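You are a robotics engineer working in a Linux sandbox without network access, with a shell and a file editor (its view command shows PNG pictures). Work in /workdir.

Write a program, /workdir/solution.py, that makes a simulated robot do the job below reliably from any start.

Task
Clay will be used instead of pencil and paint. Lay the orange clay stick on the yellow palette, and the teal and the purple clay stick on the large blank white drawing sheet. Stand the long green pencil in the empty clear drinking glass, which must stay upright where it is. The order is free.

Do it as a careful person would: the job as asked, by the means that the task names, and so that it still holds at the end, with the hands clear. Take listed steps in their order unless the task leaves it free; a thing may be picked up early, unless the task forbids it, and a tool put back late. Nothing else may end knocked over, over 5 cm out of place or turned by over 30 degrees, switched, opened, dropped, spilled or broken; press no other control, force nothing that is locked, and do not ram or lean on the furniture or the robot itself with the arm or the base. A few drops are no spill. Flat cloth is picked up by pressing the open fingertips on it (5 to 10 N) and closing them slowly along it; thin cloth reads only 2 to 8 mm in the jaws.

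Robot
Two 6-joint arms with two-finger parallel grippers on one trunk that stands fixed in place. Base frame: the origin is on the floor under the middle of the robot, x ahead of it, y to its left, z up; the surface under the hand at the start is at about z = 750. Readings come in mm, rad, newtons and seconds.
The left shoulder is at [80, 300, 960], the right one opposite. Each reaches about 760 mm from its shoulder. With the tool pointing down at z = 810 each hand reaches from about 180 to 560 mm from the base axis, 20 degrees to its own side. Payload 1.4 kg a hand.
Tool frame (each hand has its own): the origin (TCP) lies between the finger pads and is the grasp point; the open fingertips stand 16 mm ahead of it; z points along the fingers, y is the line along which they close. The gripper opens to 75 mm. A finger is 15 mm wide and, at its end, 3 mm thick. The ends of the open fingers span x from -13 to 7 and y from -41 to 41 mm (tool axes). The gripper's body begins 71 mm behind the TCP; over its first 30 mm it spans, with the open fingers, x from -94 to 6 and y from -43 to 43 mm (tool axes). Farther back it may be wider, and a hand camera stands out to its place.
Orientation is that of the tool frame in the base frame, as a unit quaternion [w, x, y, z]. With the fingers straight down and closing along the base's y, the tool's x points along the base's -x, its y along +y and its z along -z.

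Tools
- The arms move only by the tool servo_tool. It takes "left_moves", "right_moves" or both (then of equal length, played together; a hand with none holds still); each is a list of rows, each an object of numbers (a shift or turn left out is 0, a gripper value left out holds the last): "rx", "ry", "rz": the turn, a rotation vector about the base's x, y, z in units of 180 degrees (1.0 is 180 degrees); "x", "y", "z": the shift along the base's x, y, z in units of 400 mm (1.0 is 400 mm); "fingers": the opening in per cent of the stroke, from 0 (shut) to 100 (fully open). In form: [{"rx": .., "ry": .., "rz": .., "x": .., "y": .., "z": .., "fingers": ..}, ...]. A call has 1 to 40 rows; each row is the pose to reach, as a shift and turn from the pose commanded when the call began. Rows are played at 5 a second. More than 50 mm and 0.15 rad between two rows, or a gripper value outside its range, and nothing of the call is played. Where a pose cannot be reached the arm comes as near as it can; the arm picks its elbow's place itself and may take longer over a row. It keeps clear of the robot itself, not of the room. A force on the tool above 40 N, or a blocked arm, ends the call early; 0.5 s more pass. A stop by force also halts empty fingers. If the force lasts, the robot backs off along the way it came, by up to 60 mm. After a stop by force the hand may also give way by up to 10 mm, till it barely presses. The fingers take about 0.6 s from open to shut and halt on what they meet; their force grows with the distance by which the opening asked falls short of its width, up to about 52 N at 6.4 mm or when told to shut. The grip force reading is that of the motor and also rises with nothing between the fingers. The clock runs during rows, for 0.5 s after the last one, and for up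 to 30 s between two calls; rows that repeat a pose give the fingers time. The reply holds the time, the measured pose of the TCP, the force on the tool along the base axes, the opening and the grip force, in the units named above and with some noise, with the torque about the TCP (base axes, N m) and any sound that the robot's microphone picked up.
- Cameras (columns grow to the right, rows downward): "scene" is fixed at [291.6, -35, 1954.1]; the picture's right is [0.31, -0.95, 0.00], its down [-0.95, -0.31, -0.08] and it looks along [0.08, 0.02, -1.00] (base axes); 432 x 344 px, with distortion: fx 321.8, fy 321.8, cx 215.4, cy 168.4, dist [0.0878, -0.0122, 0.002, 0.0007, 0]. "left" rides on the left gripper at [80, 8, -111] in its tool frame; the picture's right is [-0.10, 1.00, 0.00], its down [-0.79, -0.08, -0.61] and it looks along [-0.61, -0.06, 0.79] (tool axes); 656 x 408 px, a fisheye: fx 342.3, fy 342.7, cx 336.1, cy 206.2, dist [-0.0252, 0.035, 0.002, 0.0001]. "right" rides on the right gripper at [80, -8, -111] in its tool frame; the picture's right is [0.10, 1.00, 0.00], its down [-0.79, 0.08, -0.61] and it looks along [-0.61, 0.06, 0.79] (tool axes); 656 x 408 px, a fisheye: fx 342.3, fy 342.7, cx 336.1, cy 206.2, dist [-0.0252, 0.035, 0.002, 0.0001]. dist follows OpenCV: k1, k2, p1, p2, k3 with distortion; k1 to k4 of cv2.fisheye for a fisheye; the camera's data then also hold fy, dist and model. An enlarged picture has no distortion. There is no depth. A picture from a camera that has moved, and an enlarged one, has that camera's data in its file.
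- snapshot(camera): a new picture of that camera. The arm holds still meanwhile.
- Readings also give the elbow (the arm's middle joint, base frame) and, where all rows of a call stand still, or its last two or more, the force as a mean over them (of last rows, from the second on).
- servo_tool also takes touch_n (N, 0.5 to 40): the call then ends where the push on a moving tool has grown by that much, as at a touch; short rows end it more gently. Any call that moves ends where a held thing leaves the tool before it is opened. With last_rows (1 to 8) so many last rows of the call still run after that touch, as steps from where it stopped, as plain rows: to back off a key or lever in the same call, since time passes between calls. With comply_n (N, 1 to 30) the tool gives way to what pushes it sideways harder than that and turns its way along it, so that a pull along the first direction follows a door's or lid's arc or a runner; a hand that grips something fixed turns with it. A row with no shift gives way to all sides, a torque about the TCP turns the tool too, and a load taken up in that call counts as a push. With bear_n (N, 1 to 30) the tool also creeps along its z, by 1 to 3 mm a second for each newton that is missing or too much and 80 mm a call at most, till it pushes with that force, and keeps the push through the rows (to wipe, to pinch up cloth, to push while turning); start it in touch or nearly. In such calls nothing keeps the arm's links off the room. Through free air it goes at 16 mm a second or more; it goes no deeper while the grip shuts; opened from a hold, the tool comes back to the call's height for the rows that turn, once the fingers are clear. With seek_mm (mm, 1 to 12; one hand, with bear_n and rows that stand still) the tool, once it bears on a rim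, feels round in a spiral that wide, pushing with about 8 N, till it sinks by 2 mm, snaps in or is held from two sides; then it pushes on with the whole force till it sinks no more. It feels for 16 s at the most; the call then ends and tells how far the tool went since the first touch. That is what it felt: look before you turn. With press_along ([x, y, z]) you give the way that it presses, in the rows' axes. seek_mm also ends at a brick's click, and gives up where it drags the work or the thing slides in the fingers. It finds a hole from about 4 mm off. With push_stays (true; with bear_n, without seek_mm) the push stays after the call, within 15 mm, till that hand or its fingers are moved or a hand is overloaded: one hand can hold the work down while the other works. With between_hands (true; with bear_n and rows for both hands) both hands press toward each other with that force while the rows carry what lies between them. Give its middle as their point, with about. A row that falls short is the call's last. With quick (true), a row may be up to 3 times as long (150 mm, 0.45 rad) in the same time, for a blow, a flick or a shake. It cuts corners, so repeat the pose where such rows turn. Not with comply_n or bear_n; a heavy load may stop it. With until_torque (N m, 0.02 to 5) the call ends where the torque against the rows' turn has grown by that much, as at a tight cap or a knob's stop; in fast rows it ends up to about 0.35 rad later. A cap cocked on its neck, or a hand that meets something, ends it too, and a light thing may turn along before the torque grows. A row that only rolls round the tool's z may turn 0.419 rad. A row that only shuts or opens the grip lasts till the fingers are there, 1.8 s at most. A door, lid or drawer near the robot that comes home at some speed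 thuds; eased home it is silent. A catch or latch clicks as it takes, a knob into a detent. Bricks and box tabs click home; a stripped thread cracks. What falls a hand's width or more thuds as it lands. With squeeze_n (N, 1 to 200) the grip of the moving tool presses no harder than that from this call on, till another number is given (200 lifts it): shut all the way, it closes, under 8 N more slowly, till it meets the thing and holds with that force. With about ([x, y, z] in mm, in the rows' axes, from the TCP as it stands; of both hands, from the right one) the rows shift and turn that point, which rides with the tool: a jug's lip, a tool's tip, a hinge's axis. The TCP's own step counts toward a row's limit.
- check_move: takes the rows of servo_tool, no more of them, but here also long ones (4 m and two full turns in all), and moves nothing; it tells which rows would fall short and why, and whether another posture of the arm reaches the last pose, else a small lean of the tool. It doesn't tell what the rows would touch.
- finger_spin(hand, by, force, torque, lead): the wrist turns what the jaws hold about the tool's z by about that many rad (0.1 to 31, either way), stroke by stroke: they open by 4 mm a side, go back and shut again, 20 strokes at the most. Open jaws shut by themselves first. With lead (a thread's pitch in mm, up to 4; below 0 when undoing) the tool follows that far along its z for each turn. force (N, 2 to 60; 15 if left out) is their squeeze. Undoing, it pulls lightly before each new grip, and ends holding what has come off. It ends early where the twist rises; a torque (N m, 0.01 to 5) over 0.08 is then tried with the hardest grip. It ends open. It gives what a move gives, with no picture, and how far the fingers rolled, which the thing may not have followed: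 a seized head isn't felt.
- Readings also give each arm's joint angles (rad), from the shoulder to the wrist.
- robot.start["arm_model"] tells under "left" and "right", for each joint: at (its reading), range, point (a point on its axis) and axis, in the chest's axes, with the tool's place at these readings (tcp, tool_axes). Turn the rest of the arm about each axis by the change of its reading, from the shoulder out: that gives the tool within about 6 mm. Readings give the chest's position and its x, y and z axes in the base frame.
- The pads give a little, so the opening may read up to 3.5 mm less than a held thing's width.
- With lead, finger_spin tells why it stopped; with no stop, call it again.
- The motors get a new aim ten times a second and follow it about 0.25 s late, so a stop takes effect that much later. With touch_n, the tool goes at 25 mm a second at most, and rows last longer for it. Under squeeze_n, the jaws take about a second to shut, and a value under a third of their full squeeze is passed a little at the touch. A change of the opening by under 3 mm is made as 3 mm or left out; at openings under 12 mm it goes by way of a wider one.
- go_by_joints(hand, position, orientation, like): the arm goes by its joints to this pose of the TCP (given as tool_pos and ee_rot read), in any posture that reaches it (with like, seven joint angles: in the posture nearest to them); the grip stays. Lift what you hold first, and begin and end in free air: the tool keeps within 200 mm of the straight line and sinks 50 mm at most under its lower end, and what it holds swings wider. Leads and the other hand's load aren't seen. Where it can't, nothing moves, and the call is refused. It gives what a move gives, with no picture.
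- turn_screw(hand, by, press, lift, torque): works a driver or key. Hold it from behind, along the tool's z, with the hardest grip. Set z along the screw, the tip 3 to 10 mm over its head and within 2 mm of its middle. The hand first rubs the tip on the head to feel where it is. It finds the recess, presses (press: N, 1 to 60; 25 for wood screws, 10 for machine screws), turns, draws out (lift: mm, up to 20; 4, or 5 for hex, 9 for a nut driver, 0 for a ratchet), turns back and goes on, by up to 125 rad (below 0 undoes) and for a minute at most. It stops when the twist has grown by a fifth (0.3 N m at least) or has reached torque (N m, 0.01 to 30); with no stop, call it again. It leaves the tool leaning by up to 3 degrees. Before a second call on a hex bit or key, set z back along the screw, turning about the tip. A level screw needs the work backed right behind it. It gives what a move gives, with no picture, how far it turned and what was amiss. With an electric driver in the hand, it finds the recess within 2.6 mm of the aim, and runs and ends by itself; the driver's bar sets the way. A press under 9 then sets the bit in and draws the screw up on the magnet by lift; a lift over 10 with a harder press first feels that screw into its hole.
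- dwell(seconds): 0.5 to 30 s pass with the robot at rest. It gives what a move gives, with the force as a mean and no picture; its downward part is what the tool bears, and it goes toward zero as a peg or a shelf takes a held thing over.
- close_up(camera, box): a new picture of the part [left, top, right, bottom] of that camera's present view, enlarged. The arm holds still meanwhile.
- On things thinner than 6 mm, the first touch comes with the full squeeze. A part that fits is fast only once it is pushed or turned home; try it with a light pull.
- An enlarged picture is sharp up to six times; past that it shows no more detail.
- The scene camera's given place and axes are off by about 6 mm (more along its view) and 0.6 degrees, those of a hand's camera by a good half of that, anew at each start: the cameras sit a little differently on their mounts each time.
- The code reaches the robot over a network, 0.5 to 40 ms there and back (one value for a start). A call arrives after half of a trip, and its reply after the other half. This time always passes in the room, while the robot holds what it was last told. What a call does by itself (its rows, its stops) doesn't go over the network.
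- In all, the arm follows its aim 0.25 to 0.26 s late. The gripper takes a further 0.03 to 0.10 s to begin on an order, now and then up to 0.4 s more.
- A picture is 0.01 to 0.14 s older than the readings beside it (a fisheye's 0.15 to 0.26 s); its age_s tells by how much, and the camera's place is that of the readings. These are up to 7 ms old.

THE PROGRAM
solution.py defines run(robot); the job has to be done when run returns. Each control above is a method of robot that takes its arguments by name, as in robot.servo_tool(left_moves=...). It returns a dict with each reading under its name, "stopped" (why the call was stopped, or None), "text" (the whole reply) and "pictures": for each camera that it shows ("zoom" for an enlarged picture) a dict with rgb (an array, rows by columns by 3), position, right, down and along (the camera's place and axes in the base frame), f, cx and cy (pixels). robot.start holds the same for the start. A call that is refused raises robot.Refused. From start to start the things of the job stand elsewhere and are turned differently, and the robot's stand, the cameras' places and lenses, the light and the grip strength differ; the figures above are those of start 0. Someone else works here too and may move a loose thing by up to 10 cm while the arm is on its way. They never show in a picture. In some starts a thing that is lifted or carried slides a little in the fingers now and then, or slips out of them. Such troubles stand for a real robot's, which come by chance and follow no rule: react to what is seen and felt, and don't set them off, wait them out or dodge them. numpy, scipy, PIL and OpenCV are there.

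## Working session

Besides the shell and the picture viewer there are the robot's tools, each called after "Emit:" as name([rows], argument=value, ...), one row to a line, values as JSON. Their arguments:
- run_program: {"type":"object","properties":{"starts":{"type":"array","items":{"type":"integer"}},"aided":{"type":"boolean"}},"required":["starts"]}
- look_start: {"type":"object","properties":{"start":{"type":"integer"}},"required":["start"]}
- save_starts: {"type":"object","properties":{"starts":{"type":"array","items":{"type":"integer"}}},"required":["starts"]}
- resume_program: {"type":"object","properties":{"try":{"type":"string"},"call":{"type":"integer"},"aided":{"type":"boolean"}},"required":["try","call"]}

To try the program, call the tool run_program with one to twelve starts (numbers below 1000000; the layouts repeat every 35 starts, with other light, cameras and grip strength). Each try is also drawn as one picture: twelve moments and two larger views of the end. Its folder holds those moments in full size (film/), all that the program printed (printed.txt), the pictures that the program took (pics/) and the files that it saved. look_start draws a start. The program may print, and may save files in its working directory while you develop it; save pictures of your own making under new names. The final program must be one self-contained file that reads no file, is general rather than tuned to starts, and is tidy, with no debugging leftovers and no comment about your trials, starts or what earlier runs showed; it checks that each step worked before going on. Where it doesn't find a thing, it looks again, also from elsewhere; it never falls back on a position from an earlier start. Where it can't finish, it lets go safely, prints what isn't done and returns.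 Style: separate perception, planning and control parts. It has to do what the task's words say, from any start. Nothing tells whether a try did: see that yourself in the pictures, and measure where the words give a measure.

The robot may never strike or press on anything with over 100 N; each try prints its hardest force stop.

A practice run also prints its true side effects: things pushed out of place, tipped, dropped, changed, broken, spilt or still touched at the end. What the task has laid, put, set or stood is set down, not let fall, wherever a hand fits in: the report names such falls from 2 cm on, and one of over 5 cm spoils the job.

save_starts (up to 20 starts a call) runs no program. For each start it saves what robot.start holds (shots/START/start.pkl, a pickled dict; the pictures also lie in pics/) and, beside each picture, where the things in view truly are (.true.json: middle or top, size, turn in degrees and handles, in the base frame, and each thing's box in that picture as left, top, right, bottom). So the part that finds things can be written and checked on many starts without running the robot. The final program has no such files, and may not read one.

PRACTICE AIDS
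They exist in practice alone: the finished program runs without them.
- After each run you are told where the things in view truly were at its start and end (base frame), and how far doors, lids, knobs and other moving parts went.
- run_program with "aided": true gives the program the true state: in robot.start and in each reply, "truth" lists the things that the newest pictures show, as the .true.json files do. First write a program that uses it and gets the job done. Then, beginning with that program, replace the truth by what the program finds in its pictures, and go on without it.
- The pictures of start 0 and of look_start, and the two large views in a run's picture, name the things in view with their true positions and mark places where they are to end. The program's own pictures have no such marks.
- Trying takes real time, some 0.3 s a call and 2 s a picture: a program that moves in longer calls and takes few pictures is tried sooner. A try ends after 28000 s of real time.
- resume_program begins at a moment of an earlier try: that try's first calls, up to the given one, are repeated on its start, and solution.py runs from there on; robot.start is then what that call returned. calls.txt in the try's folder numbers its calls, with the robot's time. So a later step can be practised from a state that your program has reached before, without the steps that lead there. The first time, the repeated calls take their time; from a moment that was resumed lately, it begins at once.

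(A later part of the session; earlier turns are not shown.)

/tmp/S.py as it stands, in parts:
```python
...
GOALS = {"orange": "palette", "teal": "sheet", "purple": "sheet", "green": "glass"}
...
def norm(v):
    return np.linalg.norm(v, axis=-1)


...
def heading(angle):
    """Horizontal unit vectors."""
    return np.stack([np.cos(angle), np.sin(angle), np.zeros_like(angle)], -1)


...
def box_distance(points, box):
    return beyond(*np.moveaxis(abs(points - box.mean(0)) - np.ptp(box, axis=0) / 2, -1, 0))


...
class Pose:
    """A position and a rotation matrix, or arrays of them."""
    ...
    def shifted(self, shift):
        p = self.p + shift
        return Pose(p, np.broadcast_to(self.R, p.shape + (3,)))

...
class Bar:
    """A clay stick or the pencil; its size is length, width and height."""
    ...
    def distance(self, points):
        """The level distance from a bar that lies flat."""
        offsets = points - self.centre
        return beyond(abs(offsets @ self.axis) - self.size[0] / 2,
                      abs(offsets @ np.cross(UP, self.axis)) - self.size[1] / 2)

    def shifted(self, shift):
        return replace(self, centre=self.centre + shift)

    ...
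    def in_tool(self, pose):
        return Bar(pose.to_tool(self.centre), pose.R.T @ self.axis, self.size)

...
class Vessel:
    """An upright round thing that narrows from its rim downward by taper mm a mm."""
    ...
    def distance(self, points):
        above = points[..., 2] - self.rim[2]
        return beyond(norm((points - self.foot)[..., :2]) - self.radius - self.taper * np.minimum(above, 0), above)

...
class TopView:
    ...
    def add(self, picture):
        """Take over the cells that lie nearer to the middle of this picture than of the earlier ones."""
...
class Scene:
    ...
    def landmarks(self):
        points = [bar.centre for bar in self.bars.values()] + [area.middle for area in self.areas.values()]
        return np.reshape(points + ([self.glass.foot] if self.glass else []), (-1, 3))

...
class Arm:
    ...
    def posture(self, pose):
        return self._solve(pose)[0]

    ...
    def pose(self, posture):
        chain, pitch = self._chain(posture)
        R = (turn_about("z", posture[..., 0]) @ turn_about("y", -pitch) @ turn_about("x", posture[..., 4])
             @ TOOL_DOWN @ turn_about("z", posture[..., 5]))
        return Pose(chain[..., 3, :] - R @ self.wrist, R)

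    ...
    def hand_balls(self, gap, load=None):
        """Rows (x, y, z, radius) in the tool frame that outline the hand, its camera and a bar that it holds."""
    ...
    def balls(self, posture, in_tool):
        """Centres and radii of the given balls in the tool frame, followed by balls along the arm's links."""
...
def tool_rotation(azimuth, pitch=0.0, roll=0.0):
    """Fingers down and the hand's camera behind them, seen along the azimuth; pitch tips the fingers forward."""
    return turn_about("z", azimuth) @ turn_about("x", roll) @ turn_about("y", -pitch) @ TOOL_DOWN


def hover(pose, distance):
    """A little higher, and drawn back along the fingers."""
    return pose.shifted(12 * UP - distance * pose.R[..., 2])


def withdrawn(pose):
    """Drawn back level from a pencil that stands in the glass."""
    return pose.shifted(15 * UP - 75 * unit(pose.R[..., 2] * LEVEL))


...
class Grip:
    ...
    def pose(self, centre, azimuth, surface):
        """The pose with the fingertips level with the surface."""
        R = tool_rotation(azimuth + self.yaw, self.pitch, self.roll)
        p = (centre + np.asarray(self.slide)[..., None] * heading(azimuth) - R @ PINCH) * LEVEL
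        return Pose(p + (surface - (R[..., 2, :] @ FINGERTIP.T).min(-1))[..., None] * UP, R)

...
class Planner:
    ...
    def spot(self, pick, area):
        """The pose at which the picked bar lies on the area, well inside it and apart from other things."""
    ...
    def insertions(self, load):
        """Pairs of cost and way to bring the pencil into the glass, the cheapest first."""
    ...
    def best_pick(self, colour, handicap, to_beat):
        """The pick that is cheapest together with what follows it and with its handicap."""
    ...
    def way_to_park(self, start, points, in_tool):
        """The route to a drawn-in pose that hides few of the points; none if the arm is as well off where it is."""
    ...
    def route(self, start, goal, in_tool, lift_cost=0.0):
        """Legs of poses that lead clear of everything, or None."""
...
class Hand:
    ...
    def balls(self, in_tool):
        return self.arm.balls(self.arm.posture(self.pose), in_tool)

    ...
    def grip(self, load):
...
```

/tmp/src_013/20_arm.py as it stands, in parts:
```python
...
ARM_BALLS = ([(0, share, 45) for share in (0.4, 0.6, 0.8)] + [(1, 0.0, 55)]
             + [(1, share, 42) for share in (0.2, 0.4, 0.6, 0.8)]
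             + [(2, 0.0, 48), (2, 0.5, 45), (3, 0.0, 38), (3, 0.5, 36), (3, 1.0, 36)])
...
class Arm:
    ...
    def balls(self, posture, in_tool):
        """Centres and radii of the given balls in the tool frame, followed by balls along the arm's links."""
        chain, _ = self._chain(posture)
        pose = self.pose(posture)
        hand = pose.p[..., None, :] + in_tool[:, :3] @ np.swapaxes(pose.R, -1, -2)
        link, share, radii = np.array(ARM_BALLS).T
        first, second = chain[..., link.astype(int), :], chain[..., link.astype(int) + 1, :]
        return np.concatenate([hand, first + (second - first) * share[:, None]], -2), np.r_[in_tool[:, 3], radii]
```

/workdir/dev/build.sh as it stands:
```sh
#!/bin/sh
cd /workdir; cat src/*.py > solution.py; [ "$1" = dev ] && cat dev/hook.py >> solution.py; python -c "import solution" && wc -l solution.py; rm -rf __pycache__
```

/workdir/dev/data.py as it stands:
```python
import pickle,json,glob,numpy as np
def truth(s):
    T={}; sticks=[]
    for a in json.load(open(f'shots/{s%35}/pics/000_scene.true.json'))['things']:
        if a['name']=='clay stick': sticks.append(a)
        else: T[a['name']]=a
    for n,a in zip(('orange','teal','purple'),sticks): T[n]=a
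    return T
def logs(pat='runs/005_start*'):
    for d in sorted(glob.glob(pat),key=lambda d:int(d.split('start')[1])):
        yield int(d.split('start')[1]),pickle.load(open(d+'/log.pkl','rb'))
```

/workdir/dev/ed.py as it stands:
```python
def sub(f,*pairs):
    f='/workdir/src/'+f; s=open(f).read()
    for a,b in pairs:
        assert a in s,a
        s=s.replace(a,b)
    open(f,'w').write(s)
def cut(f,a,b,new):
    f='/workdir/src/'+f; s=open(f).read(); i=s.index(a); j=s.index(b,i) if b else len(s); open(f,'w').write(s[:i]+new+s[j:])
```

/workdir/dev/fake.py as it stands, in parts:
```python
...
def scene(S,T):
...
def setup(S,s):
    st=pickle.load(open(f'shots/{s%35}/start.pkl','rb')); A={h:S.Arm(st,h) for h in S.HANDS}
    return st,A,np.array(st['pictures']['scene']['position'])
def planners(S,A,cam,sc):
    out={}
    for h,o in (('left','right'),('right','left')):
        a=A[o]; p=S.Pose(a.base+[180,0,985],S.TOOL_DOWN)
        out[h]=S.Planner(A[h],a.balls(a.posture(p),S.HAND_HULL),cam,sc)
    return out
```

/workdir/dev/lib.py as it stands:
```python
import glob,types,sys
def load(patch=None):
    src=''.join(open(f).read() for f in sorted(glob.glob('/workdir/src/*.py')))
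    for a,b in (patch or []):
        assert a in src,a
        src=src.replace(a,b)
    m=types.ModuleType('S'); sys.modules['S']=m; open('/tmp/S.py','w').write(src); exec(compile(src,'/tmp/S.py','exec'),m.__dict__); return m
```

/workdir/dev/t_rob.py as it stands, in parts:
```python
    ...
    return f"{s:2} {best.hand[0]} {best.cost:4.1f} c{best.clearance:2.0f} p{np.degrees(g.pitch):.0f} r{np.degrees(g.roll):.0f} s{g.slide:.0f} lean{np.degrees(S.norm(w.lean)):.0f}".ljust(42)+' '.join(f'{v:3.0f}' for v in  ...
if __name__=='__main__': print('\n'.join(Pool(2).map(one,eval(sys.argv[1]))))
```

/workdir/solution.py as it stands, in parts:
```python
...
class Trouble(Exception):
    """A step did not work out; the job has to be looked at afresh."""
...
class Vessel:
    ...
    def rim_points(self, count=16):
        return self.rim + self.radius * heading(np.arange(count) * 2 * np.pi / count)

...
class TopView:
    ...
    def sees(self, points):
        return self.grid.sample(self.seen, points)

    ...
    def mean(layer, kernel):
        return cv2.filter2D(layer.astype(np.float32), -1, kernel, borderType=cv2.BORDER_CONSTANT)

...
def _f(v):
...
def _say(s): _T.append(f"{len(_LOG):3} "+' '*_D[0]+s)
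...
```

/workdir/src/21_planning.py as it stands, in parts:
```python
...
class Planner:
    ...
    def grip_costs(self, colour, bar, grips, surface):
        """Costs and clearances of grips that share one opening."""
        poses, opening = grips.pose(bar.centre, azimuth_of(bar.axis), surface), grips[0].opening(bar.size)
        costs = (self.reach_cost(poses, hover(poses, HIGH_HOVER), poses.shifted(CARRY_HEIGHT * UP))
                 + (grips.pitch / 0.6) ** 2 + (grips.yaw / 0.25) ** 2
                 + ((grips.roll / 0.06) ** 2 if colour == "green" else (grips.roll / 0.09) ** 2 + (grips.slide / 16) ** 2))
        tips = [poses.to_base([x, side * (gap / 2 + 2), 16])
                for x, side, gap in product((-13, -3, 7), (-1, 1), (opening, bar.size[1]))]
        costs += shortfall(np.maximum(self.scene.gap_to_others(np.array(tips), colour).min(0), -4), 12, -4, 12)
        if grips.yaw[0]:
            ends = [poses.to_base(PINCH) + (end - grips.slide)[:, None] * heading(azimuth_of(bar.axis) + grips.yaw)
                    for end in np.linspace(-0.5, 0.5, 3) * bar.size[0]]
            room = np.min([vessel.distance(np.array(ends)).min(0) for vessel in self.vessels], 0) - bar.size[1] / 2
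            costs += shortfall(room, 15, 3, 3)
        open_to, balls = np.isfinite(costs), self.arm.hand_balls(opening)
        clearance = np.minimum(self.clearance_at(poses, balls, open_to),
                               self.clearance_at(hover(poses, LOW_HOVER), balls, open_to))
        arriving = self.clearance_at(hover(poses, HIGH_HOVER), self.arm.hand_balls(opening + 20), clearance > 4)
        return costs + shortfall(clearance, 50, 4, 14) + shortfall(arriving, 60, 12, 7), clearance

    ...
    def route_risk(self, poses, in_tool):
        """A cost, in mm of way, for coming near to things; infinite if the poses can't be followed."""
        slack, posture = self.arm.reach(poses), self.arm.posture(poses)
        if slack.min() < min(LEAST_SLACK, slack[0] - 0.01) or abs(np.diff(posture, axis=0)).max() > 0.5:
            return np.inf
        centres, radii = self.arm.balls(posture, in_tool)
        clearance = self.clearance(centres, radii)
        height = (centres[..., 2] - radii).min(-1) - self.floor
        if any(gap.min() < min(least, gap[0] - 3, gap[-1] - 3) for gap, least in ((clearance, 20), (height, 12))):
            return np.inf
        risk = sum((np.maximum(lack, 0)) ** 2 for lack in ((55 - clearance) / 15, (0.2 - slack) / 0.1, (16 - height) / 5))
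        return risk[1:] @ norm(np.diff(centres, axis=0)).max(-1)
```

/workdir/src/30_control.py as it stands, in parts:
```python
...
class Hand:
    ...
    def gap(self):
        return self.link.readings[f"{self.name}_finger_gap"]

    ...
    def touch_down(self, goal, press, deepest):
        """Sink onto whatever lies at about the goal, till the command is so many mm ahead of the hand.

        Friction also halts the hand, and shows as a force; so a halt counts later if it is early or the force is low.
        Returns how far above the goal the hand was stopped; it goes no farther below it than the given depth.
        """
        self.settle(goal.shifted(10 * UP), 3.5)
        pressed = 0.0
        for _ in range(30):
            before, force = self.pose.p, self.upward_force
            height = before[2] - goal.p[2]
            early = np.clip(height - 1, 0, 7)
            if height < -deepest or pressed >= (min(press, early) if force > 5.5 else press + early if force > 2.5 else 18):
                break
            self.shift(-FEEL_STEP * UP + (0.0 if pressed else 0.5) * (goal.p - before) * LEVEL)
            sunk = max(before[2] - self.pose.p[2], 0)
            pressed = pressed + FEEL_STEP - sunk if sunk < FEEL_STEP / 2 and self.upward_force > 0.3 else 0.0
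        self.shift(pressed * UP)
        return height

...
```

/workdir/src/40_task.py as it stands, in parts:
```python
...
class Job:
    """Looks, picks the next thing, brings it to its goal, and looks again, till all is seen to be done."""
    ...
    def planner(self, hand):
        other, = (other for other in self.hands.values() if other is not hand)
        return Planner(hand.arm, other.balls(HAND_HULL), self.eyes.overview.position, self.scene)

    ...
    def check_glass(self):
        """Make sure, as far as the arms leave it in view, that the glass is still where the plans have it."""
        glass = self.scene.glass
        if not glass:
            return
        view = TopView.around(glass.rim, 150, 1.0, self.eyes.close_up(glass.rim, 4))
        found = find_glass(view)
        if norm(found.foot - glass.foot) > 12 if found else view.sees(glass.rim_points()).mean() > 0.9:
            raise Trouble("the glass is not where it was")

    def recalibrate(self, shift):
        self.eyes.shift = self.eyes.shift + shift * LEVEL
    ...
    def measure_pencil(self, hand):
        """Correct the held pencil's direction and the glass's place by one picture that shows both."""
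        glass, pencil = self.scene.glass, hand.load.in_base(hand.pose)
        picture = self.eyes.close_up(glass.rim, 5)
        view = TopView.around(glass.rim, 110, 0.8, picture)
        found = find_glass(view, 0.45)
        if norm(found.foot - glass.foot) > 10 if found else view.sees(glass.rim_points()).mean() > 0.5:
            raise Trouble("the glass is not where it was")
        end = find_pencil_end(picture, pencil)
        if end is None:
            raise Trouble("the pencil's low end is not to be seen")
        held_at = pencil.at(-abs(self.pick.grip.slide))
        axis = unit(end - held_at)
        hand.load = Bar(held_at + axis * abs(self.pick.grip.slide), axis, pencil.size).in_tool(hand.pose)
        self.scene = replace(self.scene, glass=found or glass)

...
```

```bash
cd /workdir && python - <<'E'
import pickle,numpy as np,sys,glob; sys.path.insert(0,'dev')
import lib,fake
S=lib.load()
c0=pickle.load(open('runs/014_start148/log.pkl','rb'))[191][2]
w,x,y,z=c0['right_ee_rot']; P0=S.Pose(np.array(c0['right_tool_pos']),S.Rotation.from_quat([x,y,z,w]).as_matrix())
st,A,cam=fake.setup(S,148%35); a=A['right']; print(a.base,a.shoulder,np.round(P0.R,2))
B=a.hand_balls(50); C,R=a.balls(a.posture(P0),B); n=len(B)
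for V in (S.Vessel(a.base+893*S.UP,45,105),):
    d=V.distance(C[:n])-R[:n]; i=d.argmin(); print(d[i],B[i],C[i])
print((S.box_distance(C,S.PLATE)-R).min())
d=S.norm(C[:n,None]-C[None,n:n+4])-R[:n,None]-R[n:n+4]; print(d.min(0),B[d.min(1).argmin()])
pk=S.Pose(a.base+150*S.heading(np.array(0.))+985*S.UP,S.tool_rotation(0.)); C,R=a.balls(a.posture(pk),B)
print((V.distance(C[:n])-R[:n]).min(), (S.norm(C[:n,None]-C[None,n:n+4])-R[:n,None]-R[n:n+4]).min(0))
E
```

```text
[  60.2 -300.1    0. ] (20.000247915522714+960.1j) [[-0.81 -0.58 -0.1 ]
 [-0.5   0.76 -0.42]
 [ 0.32 -0.29 -0.9 ]]
25.139508133686846 [ 7. 28. 16.  0.] [ 129.7076539  -290.70656346  935.11341432]
35.68650174079551
[-3.59953248  1.08375885 38.62710957 75.81535191] [  87.   -8. -122.   17.]
93.55979616772716 [25.63207723 28.21471497 57.06014095 88.59031121]
```

```bash
cd /workdir && python - <<'E'
import sys; sys.path.insert(0,'dev')
from ed import *
cut('21_planning.py','''        height = (centres[..., 2] - radii).min(-1) - self.floor''',None,'''        height = (centres[..., 2] - radii).min(-1) - self.floor
        limits = ((clearance, 20), (height, 12), (self.arm.own_clearance(centres, radii), 12))
        if any(gap.min() < min(least, gap[0] - 3, gap[-1] - 3) for gap, least in limits):
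            return np.inf
        lacks = np.maximum([(55 - clearance) / 15, (0.2 - slack) / 0.1, (16 - height) / 5], 0)
        return (lacks ** 2).sum(0)[1:] @ norm(np.diff(centres, axis=0)).max(-1)
''')
sub('21_planning.py',('''                 + (grips.pitch / 0.6) ** 2 + (grips.yaw / 0.25) ** 2
                 + ((grips.roll / 0.06) ** 2 if colour == "green" else (grips.roll / 0.09) ** 2 + (grips.slide / 16) ** 2))
''','''                 + (grips.pitch / 0.6) ** 2 + (grips.yaw / 0.25) ** 2)
        costs += (grips.roll / 0.06) ** 2 if colour == "green" else (grips.roll / 0.09) ** 2 + (grips.slide / 16) ** 2
'''))
sub('20_arm.py',('''np.r_[in_tool[:, 3], radii]
''','''np.r_[in_tool[:, 3], radii]

    @staticmethod
    def own_clearance(centres, radii):
        """The gap between the hand and the upper arm, given the result of balls."""
        hand = slice(-len(ARM_BALLS))
        upper = [i - len(ARM_BALLS) for i, (link, _, _) in enumerate(ARM_BALLS) if link == 0]
        gaps = norm(centres[..., hand, None, :] - centres[..., None, upper, :]) - radii[hand, None] - radii[upper]
        return gaps.min((-2, -1))
'''))
sub('30_control.py',('''            if height < -deepest or pressed >= (min(press, early) if force > 5.5 else press + early if force > 2.5 else 18):
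''','''            enough = min(press, early) if force > 5.5 else press + early if force > 2.5 else 18.0
            if pressed >= enough or height < -deepest:
'''))
E
cat dev/t_route.py | head -40; cat dev/fake.py
```

```text
import sys,time; sys.path[:0]=['dev']
from replay import *
import fake; from data import truth
j=job('011_start76',191); V,R,cam=views(j,192,199); j.scene=S.Scene.read(V,R,cam,S.Scene()); j.link.readings=j.link.robot.state(191)
j.scene=j.scene.shifted(np.array([0,-3.7,0.])); h=j.hands['right']; print(j.scene.glass, h.pose.p)
h.load=S.Bar(np.array([-49.1,0.0,47.0]),S.unit(np.array([-0.85,0.0,0.53])),S.PENCIL_SIZE)
P=j.planner(h); P.camera=cam; plan=P.insertion(h.load); goal=plan.look.above(h.load,j.scene.glass).shifted(15*S.UP)
print(goal.p,np.degrees(h.arm.posture(h.pose)).round(),np.degrees(h.arm.posture(goal)).round(),np.degrees(h.arm.limits).round().T, h.arm.reach(h.pose),h.arm.reach(goal))
for name in ('plain_routes','bent_routes'):
    t=time.time(); rs=[P.route_risk(S.Pose.joined(*l),h.outline) for l in getattr(P,name)(h.pose,goal)]; print(name,np.isfinite(rs).sum(),len(rs),np.min(rs),time.time()-t)
up=h.pose.shifted(np.arange(0,300,20)[:,None]*S.UP); c,r=h.arm.balls(h.arm.posture(up),h.outline)
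print(np.c_[up.p,P.clearance(c,r),(c[...,2]-r).min(-1),h.arm.reach(up)*100,np.degrees(h.arm.posture(up))].round())
t=time.time(); legs=P.route(h.pose,goal,h.outline,4.); print(time.time()-t)
if legs:
  path=S.Pose.joined(*legs); c,r=h.arm.balls(h.arm.posture(path),h.outline)
  print(np.c_[path.p,P.clearance(c,r),(c[...,2]-r).min(-1),h.arm.reach(path)*100].round()[::2])
"""Scene from the truth (offline)."""
import numpy as np,pickle,cv2
from data import truth
def bar_of(S,a):
    if 'corners' in a:
        c=np.array(a['corners']); d=max((c[1]-c[0],c[3]-c[0]),key=np.linalg.norm); return S.Bar(np.array(a['centre']),S.unit(d*S.LEVEL),S.STICK_SIZE)
    return S.Bar(np.array(a['centre']),S.heading(np.radians(a['yaw'])),S.PENCIL_SIZE)
def scene(S,T):
    grid=S.Grid(np.array([100.,-600,750]),2.5); P=grid.point(np.moveaxis(np.indices((304,544)),0,-1))
    bars={c:bar_of(S,T[k]) for c,k in (('orange','orange'),('teal','teal'),('purple','purple'),('green','pencil'))}
    sh=bar_of(S,T['drawing sheet']); sh=S.replace(sh,size=S.SHEET_SIZE)
    pal=92-S.norm((P-T['paint palette']['centre'])[...,:2])
    ph=S.Bar(np.array(T['mobile phone']['centre']),S.heading(np.radians(T['mobile phone']['yaw'])),(153,71))
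    c=np.array(T.get('paper sheet',{'own_corners':[[0,0,750],[1,0,750],[1,1,750],[0,1,750]]})['own_corners']); e=[c[1]-c[0],c[3]-c[0]]; e.sort(key=np.linalg.norm)
    paper=-S.Bar(c.mean(0),S.unit(e[1]*S.LEVEL),(np.linalg.norm(e[1]),np.linalg.norm(e[0]))).distance(P)
    g=S.Vessel(np.array(T['water glass']['centre'])*S.LEVEL+750*S.UP,31.,132.,.04)
    jugs=[S.Vessel(np.array(T['water jug']['centre'])*S.LEVEL+750*S.UP,90.,130.)] if 'water jug' in T else []
    return S.Scene(bars,{'palette':S.Area(S.Grid(np.array([100.,-600,762]),2.5),pal-5),'sheet':S.Area(grid,-sh.distance(P))},g,jugs,S.Area(grid,np.max([pal,-ph.distance(P),paper],0)),False)
def setup(S,s):
    st=pickle.load(open(f'shots/{s%35}/start.pkl','rb')); A={h:S.Arm(st,h) for h in S.HANDS}
    return st,A,np.array(st['pictures']['scene']['position'])
def planners(S,A,cam,sc):
    out={}
    for h,o in (('left','right'),('right','left')):
        a=A[o]; p=S.Pose(a.base+[180,0,985],S.TOOL_DOWN)
        out[h]=S.Planner(A[h],a.balls(a.posture(p),S.HAND_HULL),cam,sc)
    return out
```

```bash
cd /workdir && cat > dev/moved.py <<'E'
import glob,re,sys,numpy as np
for d in sorted(glob.glob('runs/0*_start*')):
    if d<'runs/'+sys.argv[1]: continue
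    prev=None; cum=np.zeros(2); handled=set(); out=[]; plan=None
    for l in open(d+'/trace.txt'):
        m=re.search(r'recalibrate\(\[([-\d., ]+)\]',l)
        if m: cum=cum+np.array(eval(m[1]))[:2]
        m=re.search(r'choose\(\) = Pick\((\w+),\w+,.*?Bar(\[.*?\])',l)
        if m: col=m[1][:2]; plan=np.array(eval(m[2]))[:2]
        if 'grip(' in l: handled.add(col)
        m=re.search(r'sight\(.*= Pick\(.*?Bar(\[.*?\])',l)
        if m and plan is not None:
            e=np.array(eval(m[1]))[:2]-plan; plan=None
            if np.linalg.norm(e)>30: out.append(f"{l[:3]}:hover {col} {np.round(e)}")
        if 'stands=' in l:
            cur={k:np.array(eval(v))-cum for k,v in re.findall(r'\b([a-z]{2})(\[[-\d., ]+\])',l)}
            for k,v in zip(('gl','ju'),re.findall(r'V(\[[-\d., ]+\])',l)): cur[k]=np.array(eval(v))-cum
            if prev:
                for k in cur:
                    if k in prev and k not in handled and np.linalg.norm(cur[k]-prev[k])>22: out.append(f"{l[:3]}:{k} {np.round(cur[k]-prev[k])}")
            prev=cur; handled=set()
    if out: print(d[5:],'; '.join(out))
E
python dev/moved.py 011
cat > dev/t_route.py <<'E'
import sys,time; sys.path.insert(0,'dev')
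import lib,fake,numpy as np
from data import truth
from multiprocessing import Pool
S=lib.load()
def one(s):
    st,A,cam=fake.setup(S,s); t0=time.time()
    sc=fake.scene(S,truth(s)); P=fake.planners(S,A,cam,sc); o=[]
    for c in S.GOALS:
        if c=='green': sc=S.replace(sc,bars={'green':sc.bars['green']}); P=fake.planners(S,A,cam,sc)
        best=None
        for h in S.HANDS: best=P[h].best_pick(c,lambda p:0,best.cost if best else np.inf) or best
        Q=P[best.hand]; a=Q.arm; park=S.Pose(a.base+[180,0,985],S.TOOL_DOWN); load=best.grip.load(best.bar.size)
        def r(x,y,B,lc=0.):
            legs=Q.route(x,y,B,lc); return '-' if not legs else 'p' if len(legs)==3 else 'b'
        t=r(park,S.hover(best.pose,70),a.hand_balls(best.opening+20)); up=best.pose.shifted(40*S.UP); B=a.hand_balls(load.size[1],load)
        if c=='green':
            w=Q.insertions(load)[0][1]; t+=r(up,w.pose(load,sc.glass,0.).shifted(S.ARRIVAL),B,4.); end=S.withdrawn(w.pose(load,sc.glass,1.))
            Q=fake.planners(S,A,cam,S.replace(sc,pencil_stands=True,bars={}))[best.hand]
        else:
            sp=Q.spot(best,sc.areas[S.GOALS[c]]).pose; t+=r(up,sp.shifted(32*S.UP),B,4.); end=sp.shifted(40*S.UP)
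        legs=Q.way_to_park(end,sc.landmarks(),a.hand_balls(50)); t+='-' if not legs else 'p' if len(legs)==3 else 'b'
        o.append(t)
    return f"{s}:{' '.join(o)}"
if __name__=='__main__': print(' | '.join(Pool(2).map(one,eval(sys.argv[1]))))
E
time python dev/t_route.py "range(35)"
```

```text
011_start104  15:hover pu [-26.  24.];  71:hover or [ 34. -20.]; 192:hover gr [ 38. -14.]; 206:sh [31.  2.]; 269:sh [-25.  12.]
011_start57  68:sh [-25.  -3.]
012_start101 246:hover gr [24. 30.]; 272:hover gr [-25. -27.]; 297:hover gr [23. 28.]
012_start139  64:hover or [ 28. -18.];  78:sh [ -1. -23.];  86:sh [ 4. 37.]; 206:hover gr [ 30. -15.]
012_start86 130:sh [-18.  13.]
013_start112 368:pa [20. 90.]
013_start118 122:hover te [ 11. -31.]; 320:gr [277. 467.]; 322:hover gr [ -3. -44.]; 340:hover gr [29. 50.]; 358:hover gr [32. 58.]
013_start131  73:ju [ 414. -354.]
013_start136 189:hover gr [12. 30.]
0:ppp ppp ppp ppp | 1:ppp ppp ppp ppp | 2:ppp ppp ppp pbp | 3:ppp ppp ppp ppp | 4:ppp ppp ppp ppp | 5:ppp ppp ppp ppp | 6:ppp ppp ppp ppp | 7:ppp ppp ppp ppp | 8:ppp ppp ppp ppp | 9:ppp ppp ppp ppp | 10:ppp ppp ppp ppp | 11:ppp ppp ppp ppp | 12:ppp ppp ppp ppp | 13:ppp ppp ppp ppp | 14:ppp ppp ppp ppp | 15:ppp ppp ppp ppp | 16:ppp ppp ppp ppp | 17:ppp ppp ppp ppp | 18:ppp ppp ppp ppp | 19:ppp ppp ppp ppp | 20:ppp ppp ppp ppp | 21:ppp ppp ppp ppp | 22:ppp ppp ppp ppp | 23:ppp ppp ppp ppp | 24:ppp ppp ppp ppp | 25:ppp ppp ppp ppp | 26:ppp ppp ppp ppp | 27:ppp ppp ppp ppp | 28:ppp ppp ppp ppp | 29:ppp ppp ppp ppp | 30:ppp ppp ppp ppp | 31:ppp ppp ppp ppp | 32:ppp ppp ppp ppp | 33:ppp ppp ppp ppp | 34:ppp ppp ppp ppp
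real	2m38.411s
user	4m33.143s
sys	0m3.630s
```

```bash
cd /workdir && python - <<'E'
import sys; sys.path.insert(0,'dev')
from ed import *
sub('40_task.py',('''        if norm(found.foot - glass.foot) > 12 if found else view.sees(glass.rim_points()).mean() > 0.9:
            raise Trouble("the glass is not where it was")
''','''        if norm(found.foot - glass.foot) > 12 if found else view.sees(glass.rim_points()).mean() > 0.9:
            self.scene = replace(self.scene, glass=found or glass)
            raise Trouble("the glass is not where it was")
'''),('''view.sees(glass.rim_points()).mean() > 0.5:
            raise Trouble("the glass is not where it was")
''','''view.sees(glass.rim_points()).mean() > 0.5:
            self.check_glass()
            raise Trouble("the glass's rim is not where it was")
'''))
E
cat > dev/faults.py <<'E'

# ---- fault injection (dev only): the program is told wrong places, as if things were moved after the look
_rng=np.random.default_rng(int(_tm.time())%1000); _done=set()
def _vec(lo,hi): return _rng.uniform(lo,hi)*heading(np.array(_rng.uniform(0,2*np.pi)))
_choose=Job.choose
def _choose2(j):
    p=_choose(j)
    if p and p.colour not in _done:
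        _done.add(p.colour); real=j.scene
        for _ in range(12):
            v=_vec(30,100); j.scene=replace(real,bars={**real.bars,p.colour:real.bars[p.colour].shifted(v)})
            q=j.planner(j.hands[p.hand]).best_pick(p.colour,j.handicap,np.inf)
            if q and q.clearance>25: _say(f"FAULT {p.colour} {_f(v)} {_f(q)}"); return q
        j.scene=real
    return p
Job.choose=_choose2
_lay=Job.lay_stick
def _lay2(j,h):
    g=GOALS[j.pick.colour]
    if g not in _done:
        _done.add(g); real=j.scene
        for _ in range(12):
            v=_vec(80,100); j.scene=replace(real,areas={**real.areas,g:real.areas[g].shifted(v)})
            if j.planner(h).spot(j.pick,j.scene.areas[g]): _say(f"FAULT {g} {_f(v)}"); break
            j.scene=real
    return _lay(j,h)
Job.lay_stick=_lay2
_aim=Job.aim_pencil; _cg=Job.check_glass
def _aim2(j,h):
    if 'glass' not in _done:
        _done.add('glass'); real=j.scene
        for _ in range(12):
            v=_vec(40,100); j.scene=replace(real,glass=real.glass.shifted(v))
            if j.planner(h).insertions(h.load):
                _say(f"FAULT glass {_f(v)}")
                def once(): del j.check_glass
                j.check_glass=once; break
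            j.scene=real
    return _aim(j,h)
Job.aim_pencil=_aim2
E
dev/build.sh dev && cat dev/faults.py >> solution.py && python -c "import solution"; rm -rf __pycache__
```

```text
1851 solution.py
```

Emit:
run_program(starts=[158,161,164,165,57])

```text
start 158: the program ran to its end; ended at 312 s after 291 calls; force stops 0; side effects: none; picture: runs/015_start158/film.png
truly, at the start (base frame, mm): clay stick middle [474.0, -205.0, 755.0]; paint palette middle [304.0, -345.0, 756.0], turned 1.0 degrees; clay stick middle [587.0, 21.0, 755.0]; drawing sheet middle [410.0, 99.0, 750.0], its own corners [[585.0, 147.0, 750.0], [423.0, 281.0, 750.0], [234.0, 52.0, 750.0], [396.0, -82.0, 750.0]], 100% lying open; clay stick middle [516.0, 276.0, 755.0]; pencil middle [518.0, -202.0, 753.0], turned 143.0 degrees; water glass middle [547.0, -128.0, 816.0], turned 26.0 degrees; water jug middle [589.0, -405.0, 815.0], turned 175.0 degrees; mobile phone middle [305.0, -153.0, 754.0], turned 142.0 degrees; phone power button middle [273.0, -174.0, 754.0], slid to -0.0 (shut 0.0, open 1.0); phone volume button middle [250.0, -155.0, 754.0], slid to -0.0 (shut 0.0, open 1.0); paint box middle [700.0, -269.0, 758.0], turned 47.0 degrees; modelling clay box middle [717.0, 231.0, 760.0], turned 140.0 degrees; pale paper sheet middle [757.0, 141.0, 750.0], its own corners [[935.0, 105.0, 750.0], [850.0, 297.0, 750.0], [579.0, 176.0, 750.0], [664.0, -16.0, 750.0]], 100% lying open; art brush middle [803.0, -293.0, 755.0], turned 47.0 degrees; paper sheet middle [788.0, 146.0, 750.0], its own corners [[967.0, 114.0, 750.0], [878.0, 304.0, 750.0], [609.0, 179.0, 750.0], [698.0, -12.0, 750.0]], 100% lying open
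truly, at the end (base frame, mm): clay stick middle [266.0, -382.0, 767.0]; paint palette middle [304.0, -345.0, 756.0], turned 1.0 degrees; clay stick middle [420.0, 106.0, 755.0]; drawing sheet middle [408.0, 87.0, 750.0], its own corners [[581.0, 144.0, 750.0], [413.0, 269.0, 750.0], [236.0, 30.0, 750.0], [404.0, -95.0, 750.0]], 100% lying open; clay stick middle [498.0, 179.0, 755.0]; pencil middle [530.0, -131.0, 848.0], turned -178.0 degrees; water glass middle [547.0, -128.0, 816.0], turned 26.0 degrees; phone volume button middle [250.0, -155.0, 754.0], slid to -0.0 (shut 0.0, open 1.0); mobile phone middle [305.0, -153.0, 754.0], turned 142.0 degrees; sketch book middle [-115.0, -723.0, 959.0], turned 47.0 degrees; sketch book middle [-98.0, -748.0, 941.0], turned 45.0 degrees; water jug middle [589.0, -405.0, 815.0], turned 175.0 degrees
truly, parts that move: phone power button slides from 0 (shut) to 1 (open) mm: -0 at the start, -0 to -0 on the way, -0 at the end; phone volume button slides from 0 (shut) to 1 (open) mm: -0 at the start, -0 to -0 on the way, -0 at the end; clay box flap turns from 0 (shut) to 170 (open) degrees: 0 at the start, 0 to 0 on the way, 0 at the end; clay tray slides from 0 (shut) to 150 (open) mm: -0 at the start, -0 to -0 on the way, -0 at the end
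Looking again, as things round the teal clay stick are not where they were.
Looking again, as things round the orange clay stick are not where they were.
Looking again, as things round the pencil are not where they were.
Looking again, as the glass is not where it was.
calls 291 real 507s

start 161: the program ran to its end; ended at 412 s after 368 calls; force stops 0; side effects: none; picture: runs/015_start161/film.png
truly, at the start (base frame, mm): clay stick middle [509.0, -170.0, 755.0]; paint palette middle [322.0, -284.0, 756.0], turned 8.0 degrees; clay stick middle [622.0, 57.0, 755.0]; drawing sheet middle [445.0, 135.0, 750.0], its own corners [[621.0, 182.0, 750.0], [459.0, 316.0, 750.0], [270.0, 87.0, 750.0], [431.0, -47.0, 750.0]], 100% lying open; clay stick middle [552.0, 311.0, 755.0]; pencil middle [400.0, -69.0, 753.0], turned 141.0 degrees; water glass middle [543.0, -117.0, 816.0], turned -49.0 degrees; phone power button middle [309.0, -138.0, 754.0], slid to -0.0 (shut 0.0, open 1.0); mobile phone middle [340.0, -118.0, 754.0], turned 142.0 degrees; water jug middle [624.0, -370.0, 815.0], turned 175.0 degrees; phone volume button middle [285.0, -120.0, 754.0], slid to -0.0 (shut 0.0, open 1.0); paint box middle [736.0, -234.0, 758.0], turned 47.0 degrees; modelling clay box middle [752.0, 266.0, 760.0], turned 140.0 degrees; clay tray middle [752.0, 266.0, 754.0], slid to -0.0 (shut 0.0, open 150.0); pale paper sheet middle [792.0, 176.0, 750.0], its own corners [[971.0, 140.0, 750.0], [885.0, 332.0, 750.0], [614.0, 212.0, 750.0], [699.0, 20.0, 750.0]], 100% lying open; clay box flap middle [813.0, 215.0, 759.0], turned to 0.0 degrees (shut 0.0, open 170.0)
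truly, at the end (base frame, mm): clay stick middle [315.0, -292.0, 767.0]; paint palette middle [323.0, -287.0, 756.0], turned 8.0 degrees; clay stick middle [439.0, 116.0, 755.0]; drawing sheet middle [445.0, 126.0, 750.0], its own corners [[621.0, 172.0, 750.0], [460.0, 307.0, 750.0], [269.0, 80.0, 750.0], [430.0, -55.0, 750.0]], 100% lying open; clay stick middle [488.0, 180.0, 755.0]; pencil middle [545.0, -100.0, 848.0], turned 59.0 degrees; water glass middle [543.0, -117.0, 816.0], turned -49.0 degrees; phone volume button middle [285.0, -120.0, 754.0], slid to -0.0 (shut 0.0, open 1.0); mobile phone middle [340.0, -118.0, 754.0], turned 142.0 degrees; water jug middle [624.0, -370.0, 815.0], turned 175.0 degrees; sketch book middle [-79.0, -687.0, 959.0], turned 47.0 degrees; sketch book middle [-62.0, -713.0, 941.0], turned 45.0 degrees
truly, parts that move: phone power button slides from 0 (shut) to 1 (open) mm: -0 at the start, -0 to -0 on the way, -0 at the end; phone volume button slides from 0 (shut) to 1 (open) mm: -0 at the start, -0 to -0 on the way, -0 at the end; clay tray slides from 0 (shut) to 150 (open) mm: -0 at the start, -0 to -0 on the way, -0 at the end; clay box flap turns from 0 (shut) to 170 (open) degrees: 0 at the start, 0 to 0 on the way, 0 at the end
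Looking again, as things round the purple clay stick are not where they were.
Looking again, as things round the teal clay stick are not where they were.
Looking again, as things round the orange clay stick are not where they were.
Looking again, as the spot on the palette has changed.
Looking again, as things round the pencil are not where they were.
Looking again, as the glass is not where it was.
calls 368 real 730s

start 164: the program ran to its end; ended at 417 s after 332 calls; force stops 0; side effects: none; picture: runs/015_start164/film.png
truly, at the start (base frame, mm): clay stick middle [480.0, 240.0, 755.0]; paint palette middle [445.0, -2.0, 756.0], turned 17.0 degrees; clay stick middle [400.0, 480.0, 755.0]; drawing sheet middle [219.0, 410.0, 750.0], its own corners [[310.0, 568.0, 750.0], [101.0, 548.0, 750.0], [129.0, 252.0, 750.0], [338.0, 272.0, 750.0]], 100% lying open; clay stick middle [170.0, 610.0, 755.0]; pencil middle [412.0, 310.0, 753.0], turned 92.0 degrees; water glass middle [558.0, 369.0, 816.0], turned -27.0 degrees; mobile phone middle [324.0, 157.0, 754.0], turned -173.0 degrees; phone power button middle [316.0, 121.0, 754.0], slid to -0.0 (shut 0.0, open 1.0); sketch book middle [430.0, -542.0, 959.0], turned 92.0 degrees; sketch book middle [460.0, -548.0, 941.0], turned 90.0 degrees; jar candle middle [295.0, -530.0, 979.0], turned 180.0 degrees; sea shell middle [185.0, -525.0, 946.0], turned 98.0 degrees; water jug middle [703.0, 180.0, 815.0], turned -140.0 degrees; paint box middle [685.0, 355.0, 758.0], turned 92.0 degrees; paper sheet middle [516.0, 629.0, 751.0], its own corners [[635.0, 767.0, 750.0], [425.0, 787.0, 751.0], [399.0, 491.0, 755.0], [607.0, 471.0, 750.0]], 100% lying open
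truly, at the end (base frame, mm): clay stick middle [439.0, -19.0, 767.0]; paint palette middle [443.0, -4.0, 756.0], turned 17.0 degrees; clay stick middle [261.0, 374.0, 755.0]; drawing sheet middle [220.0, 406.0, 750.0], its own corners [[313.0, 562.0, 750.0], [104.0, 545.0, 750.0], [127.0, 249.0, 750.0], [336.0, 266.0, 750.0]], 100% lying open; clay stick middle [226.0, 485.0, 755.0]; pencil middle [547.0, 358.0, 847.0], turned -142.0 degrees; water glass middle [558.0, 369.0, 816.0], turned -27.0 degrees; mobile phone middle [324.0, 157.0, 754.0], turned -173.0 degrees; sea shell middle [185.0, -525.0, 946.0], turned 98.0 degrees; jar candle middle [295.0, -530.0, 979.0], turned 180.0 degrees; sketch book middle [430.0, -542.0, 959.0], turned 92.0 degrees; sketch book middle [460.0, -548.0, 941.0], turned 90.0 degrees; small painting middle [20.0, -617.0, 1014.0], turned 180.0 degrees
truly, parts that move: phone power button slides from 0 (shut) to 1 (open) mm: -0 at the start, -0 to -0 on the way, -0 at the end; clay tray slides from 0 (shut) to 150 (open) mm: -0 at the start, -0 to -0 on the way, -0 at the end; clay box flap turns from 0 (shut) to 170 (open) degrees: 0 at the start, 0 to 0 on the way, 0 at the end
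Looking again, as things round the orange clay stick are not where they were.
Looking again, as the spot on the palette has changed.
Looking again, as things round the teal clay stick are not where they were.
Looking again, as things round the pencil are not where they were.
Looking again, as the glass is not where it was.
calls 332 real 702s

start 165: the program ran to its end; ended at 462 s after 420 calls; force stops 0; side effects: none; picture: runs/015_start165/film.png
truly, at the start (base frame, mm): clay stick middle [509.0, -170.0, 755.0]; paint palette middle [276.0, -337.0, 756.0], turned -55.0 degrees; clay stick middle [622.0, 57.0, 755.0]; drawing sheet middle [445.0, 135.0, 750.0], its own corners [[621.0, 182.0, 750.0], [459.0, 316.0, 750.0], [270.0, 87.0, 750.0], [431.0, -47.0, 750.0]], 100% lying open; clay stick middle [552.0, 311.0, 755.0]; pencil middle [496.0, -5.0, 753.0], turned 41.0 degrees; water glass middle [588.0, -124.0, 816.0], turned -25.0 degrees; phone power button middle [309.0, -138.0, 754.0], slid to -0.0 (shut 0.0, open 1.0); mobile phone middle [340.0, -118.0, 754.0], turned 142.0 degrees; water jug middle [624.0, -370.0, 815.0], turned 175.0 degrees; phone volume button middle [285.0, -120.0, 754.0], slid to -0.0 (shut 0.0, open 1.0); modelling clay box middle [752.0, 266.0, 760.0], turned 140.0 degrees; paint box middle [736.0, -234.0, 758.0], turned 47.0 degrees; pale paper sheet middle [792.0, 176.0, 750.0], its own corners [[971.0, 140.0, 750.0], [885.0, 332.0, 750.0], [614.0, 212.0, 750.0], [699.0, 20.0, 750.0]], 100% lying open; clay box flap middle [813.0, 215.0, 759.0], turned to 0.0 degrees (shut 0.0, open 170.0)
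truly, at the end (base frame, mm): clay stick middle [295.0, -351.0, 767.0]; paint palette middle [276.0, -337.0, 756.0], turned -55.0 degrees; clay stick middle [435.0, 106.0, 755.0]; drawing sheet middle [445.0, 122.0, 750.0], its own corners [[616.0, 183.0, 750.0], [445.0, 304.0, 750.0], [273.0, 62.0, 750.0], [444.0, -60.0, 750.0]], 100% lying open; clay stick middle [480.0, 182.0, 755.0]; pencil middle [573.0, -126.0, 847.0], turned 18.0 degrees; water glass middle [588.0, -124.0, 816.0], turned -25.0 degrees; phone volume button middle [285.0, -120.0, 754.0], slid to -0.0 (shut 0.0, open 1.0); mobile phone middle [340.0, -118.0, 754.0], turned 142.0 degrees; water jug middle [624.0, -370.0, 815.0], turned 175.0 degrees
truly, parts that move: phone power button slides from 0 (shut) to 1 (open) mm: -0 at the start, -0 to -0 on the way, -0 at the end; phone volume button slides from 0 (shut) to 1 (open) mm: -0 at the start, -0 to -0 on the way, -0 at the end; clay box flap turns from 0 (shut) to 170 (open) degrees: 0 at the start, 0 to 0 on the way, 0 at the end; clay tray slides from 0 (shut) to 150 (open) mm: -0 at the start, -0 to -0 on the way, -0 at the end
Looking again, as things round the purple clay stick are not where they were.
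Looking again, as things round the teal clay stick are not where they were.
Looking again, as things round the orange clay stick are not where they were.
Looking again, as the spot on the palette has changed.
Looking again, as things round the pencil are not where they were.
Looking again, as a move was stopped: stopped in row 6 (left hand): the held thing left the tool; the commanded pose is now the measured one.
Looking again, as a move was stopped: stopped in row 4 (left hand): the held thing left the tool; the commanded pose is now the measured one.
calls 420 real 847s

start 57: the program ran to its end; ended at 555 s after 356 calls; force stops 0; side effects: none; picture: runs/015_start57/film.png
truly, at the start (base frame, mm): clay stick middle [480.0, 240.0, 755.0]; paint palette middle [389.0, 22.0, 756.0], turned -76.0 degrees; clay stick middle [400.0, 480.0, 755.0]; drawing sheet middle [219.0, 410.0, 750.0], its own corners [[310.0, 568.0, 750.0], [101.0, 548.0, 750.0], [129.0, 252.0, 750.0], [338.0, 272.0, 750.0]], 100% lying open; clay stick middle [170.0, 610.0, 755.0]; pencil middle [473.0, 278.0, 753.0], turned 172.0 degrees; water glass middle [540.0, 379.0, 816.0], turned 56.0 degrees; mobile phone middle [324.0, 157.0, 754.0], turned -173.0 degrees; phone power button middle [316.0, 121.0, 754.0], slid to -0.0 (shut 0.0, open 1.0); sketch book middle [430.0, -542.0, 959.0], turned 92.0 degrees; sketch book middle [460.0, -548.0, 941.0], turned 90.0 degrees; water jug middle [703.0, 180.0, 815.0], turned -140.0 degrees; paint box middle [685.0, 355.0, 758.0], turned 92.0 degrees; paper sheet middle [516.0, 629.0, 751.0], its own corners [[635.0, 767.0, 750.0], [425.0, 787.0, 751.0], [399.0, 491.0, 755.0], [607.0, 471.0, 750.0]], 100% lying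 open; paper sheet middle [580.0, 605.0, 750.0], its own corners [[704.0, 738.0, 750.0], [496.0, 767.0, 751.0], [455.0, 473.0, 750.0], [663.0, 444.0, 750.0]], 100% lying open; pale paper sheet middle [436.0, 685.0, 750.0], its own corners [[587.0, 786.0, 750.0], [391.0, 861.0, 750.0], [284.0, 584.0, 750.0], [480.0, 508.0, 750.0]], 100% lying open
truly, at the end (base frame, mm): clay stick middle [340.0, 22.0, 767.0]; paint palette middle [389.0, 22.0, 756.0], turned -76.0 degrees; clay stick middle [305.0, 342.0, 755.0]; drawing sheet middle [217.0, 409.0, 750.0], its own corners [[312.0, 563.0, 750.0], [102.0, 550.0, 750.0], [121.0, 254.0, 750.0], [331.0, 267.0, 750.0]], 100% lying open; clay stick middle [291.0, 429.0, 755.0]; pencil middle [545.0, 396.0, 848.0], turned 87.0 degrees; water glass middle [540.0, 379.0, 816.0], turned 56.0 degrees; mobile phone middle [324.0, 157.0, 754.0], turned -173.0 degrees; modelling clay box middle [344.0, 720.0, 760.0], turned -175.0 degrees; clay tray middle [344.0, 720.0, 754.0], slid to -0.0 (shut 0.0, open 150.0); pale paper sheet middle [436.0, 685.0, 750.0], its own corners [[587.0, 786.0, 750.0], [391.0, 861.0, 750.0], [284.0, 584.0, 750.0], [481.0, 508.0, 750.0]], 100% lying open
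truly, parts that move: phone power button slides from 0 (shut) to 1 (open) mm: -0 at the start, -0 to -0 on the way, -0 at the end; clay tray slides from 0 (shut) to 150 (open) mm: -0 at the start, -0 to -0 on the way, -0 at the end; clay box flap turns from 0 (shut) to 170 (open) degrees: 0 at the start, 0 to 0 on the way, 0 at the end; phone volume button slides from 0 (shut) to 1 (open) mm: -0 at the start, -0 to -0 on the way, -0 at the end
Looking again, as things round the purple clay stick are not where they were.
Looking again, as things round the orange clay stick are not where they were.
Looking again, as things round the teal clay stick are not where they were.
Looking again, as things round the pencil are not where they were.
Looking again, as the glass is not where it was.
calls 356 real 785s
```

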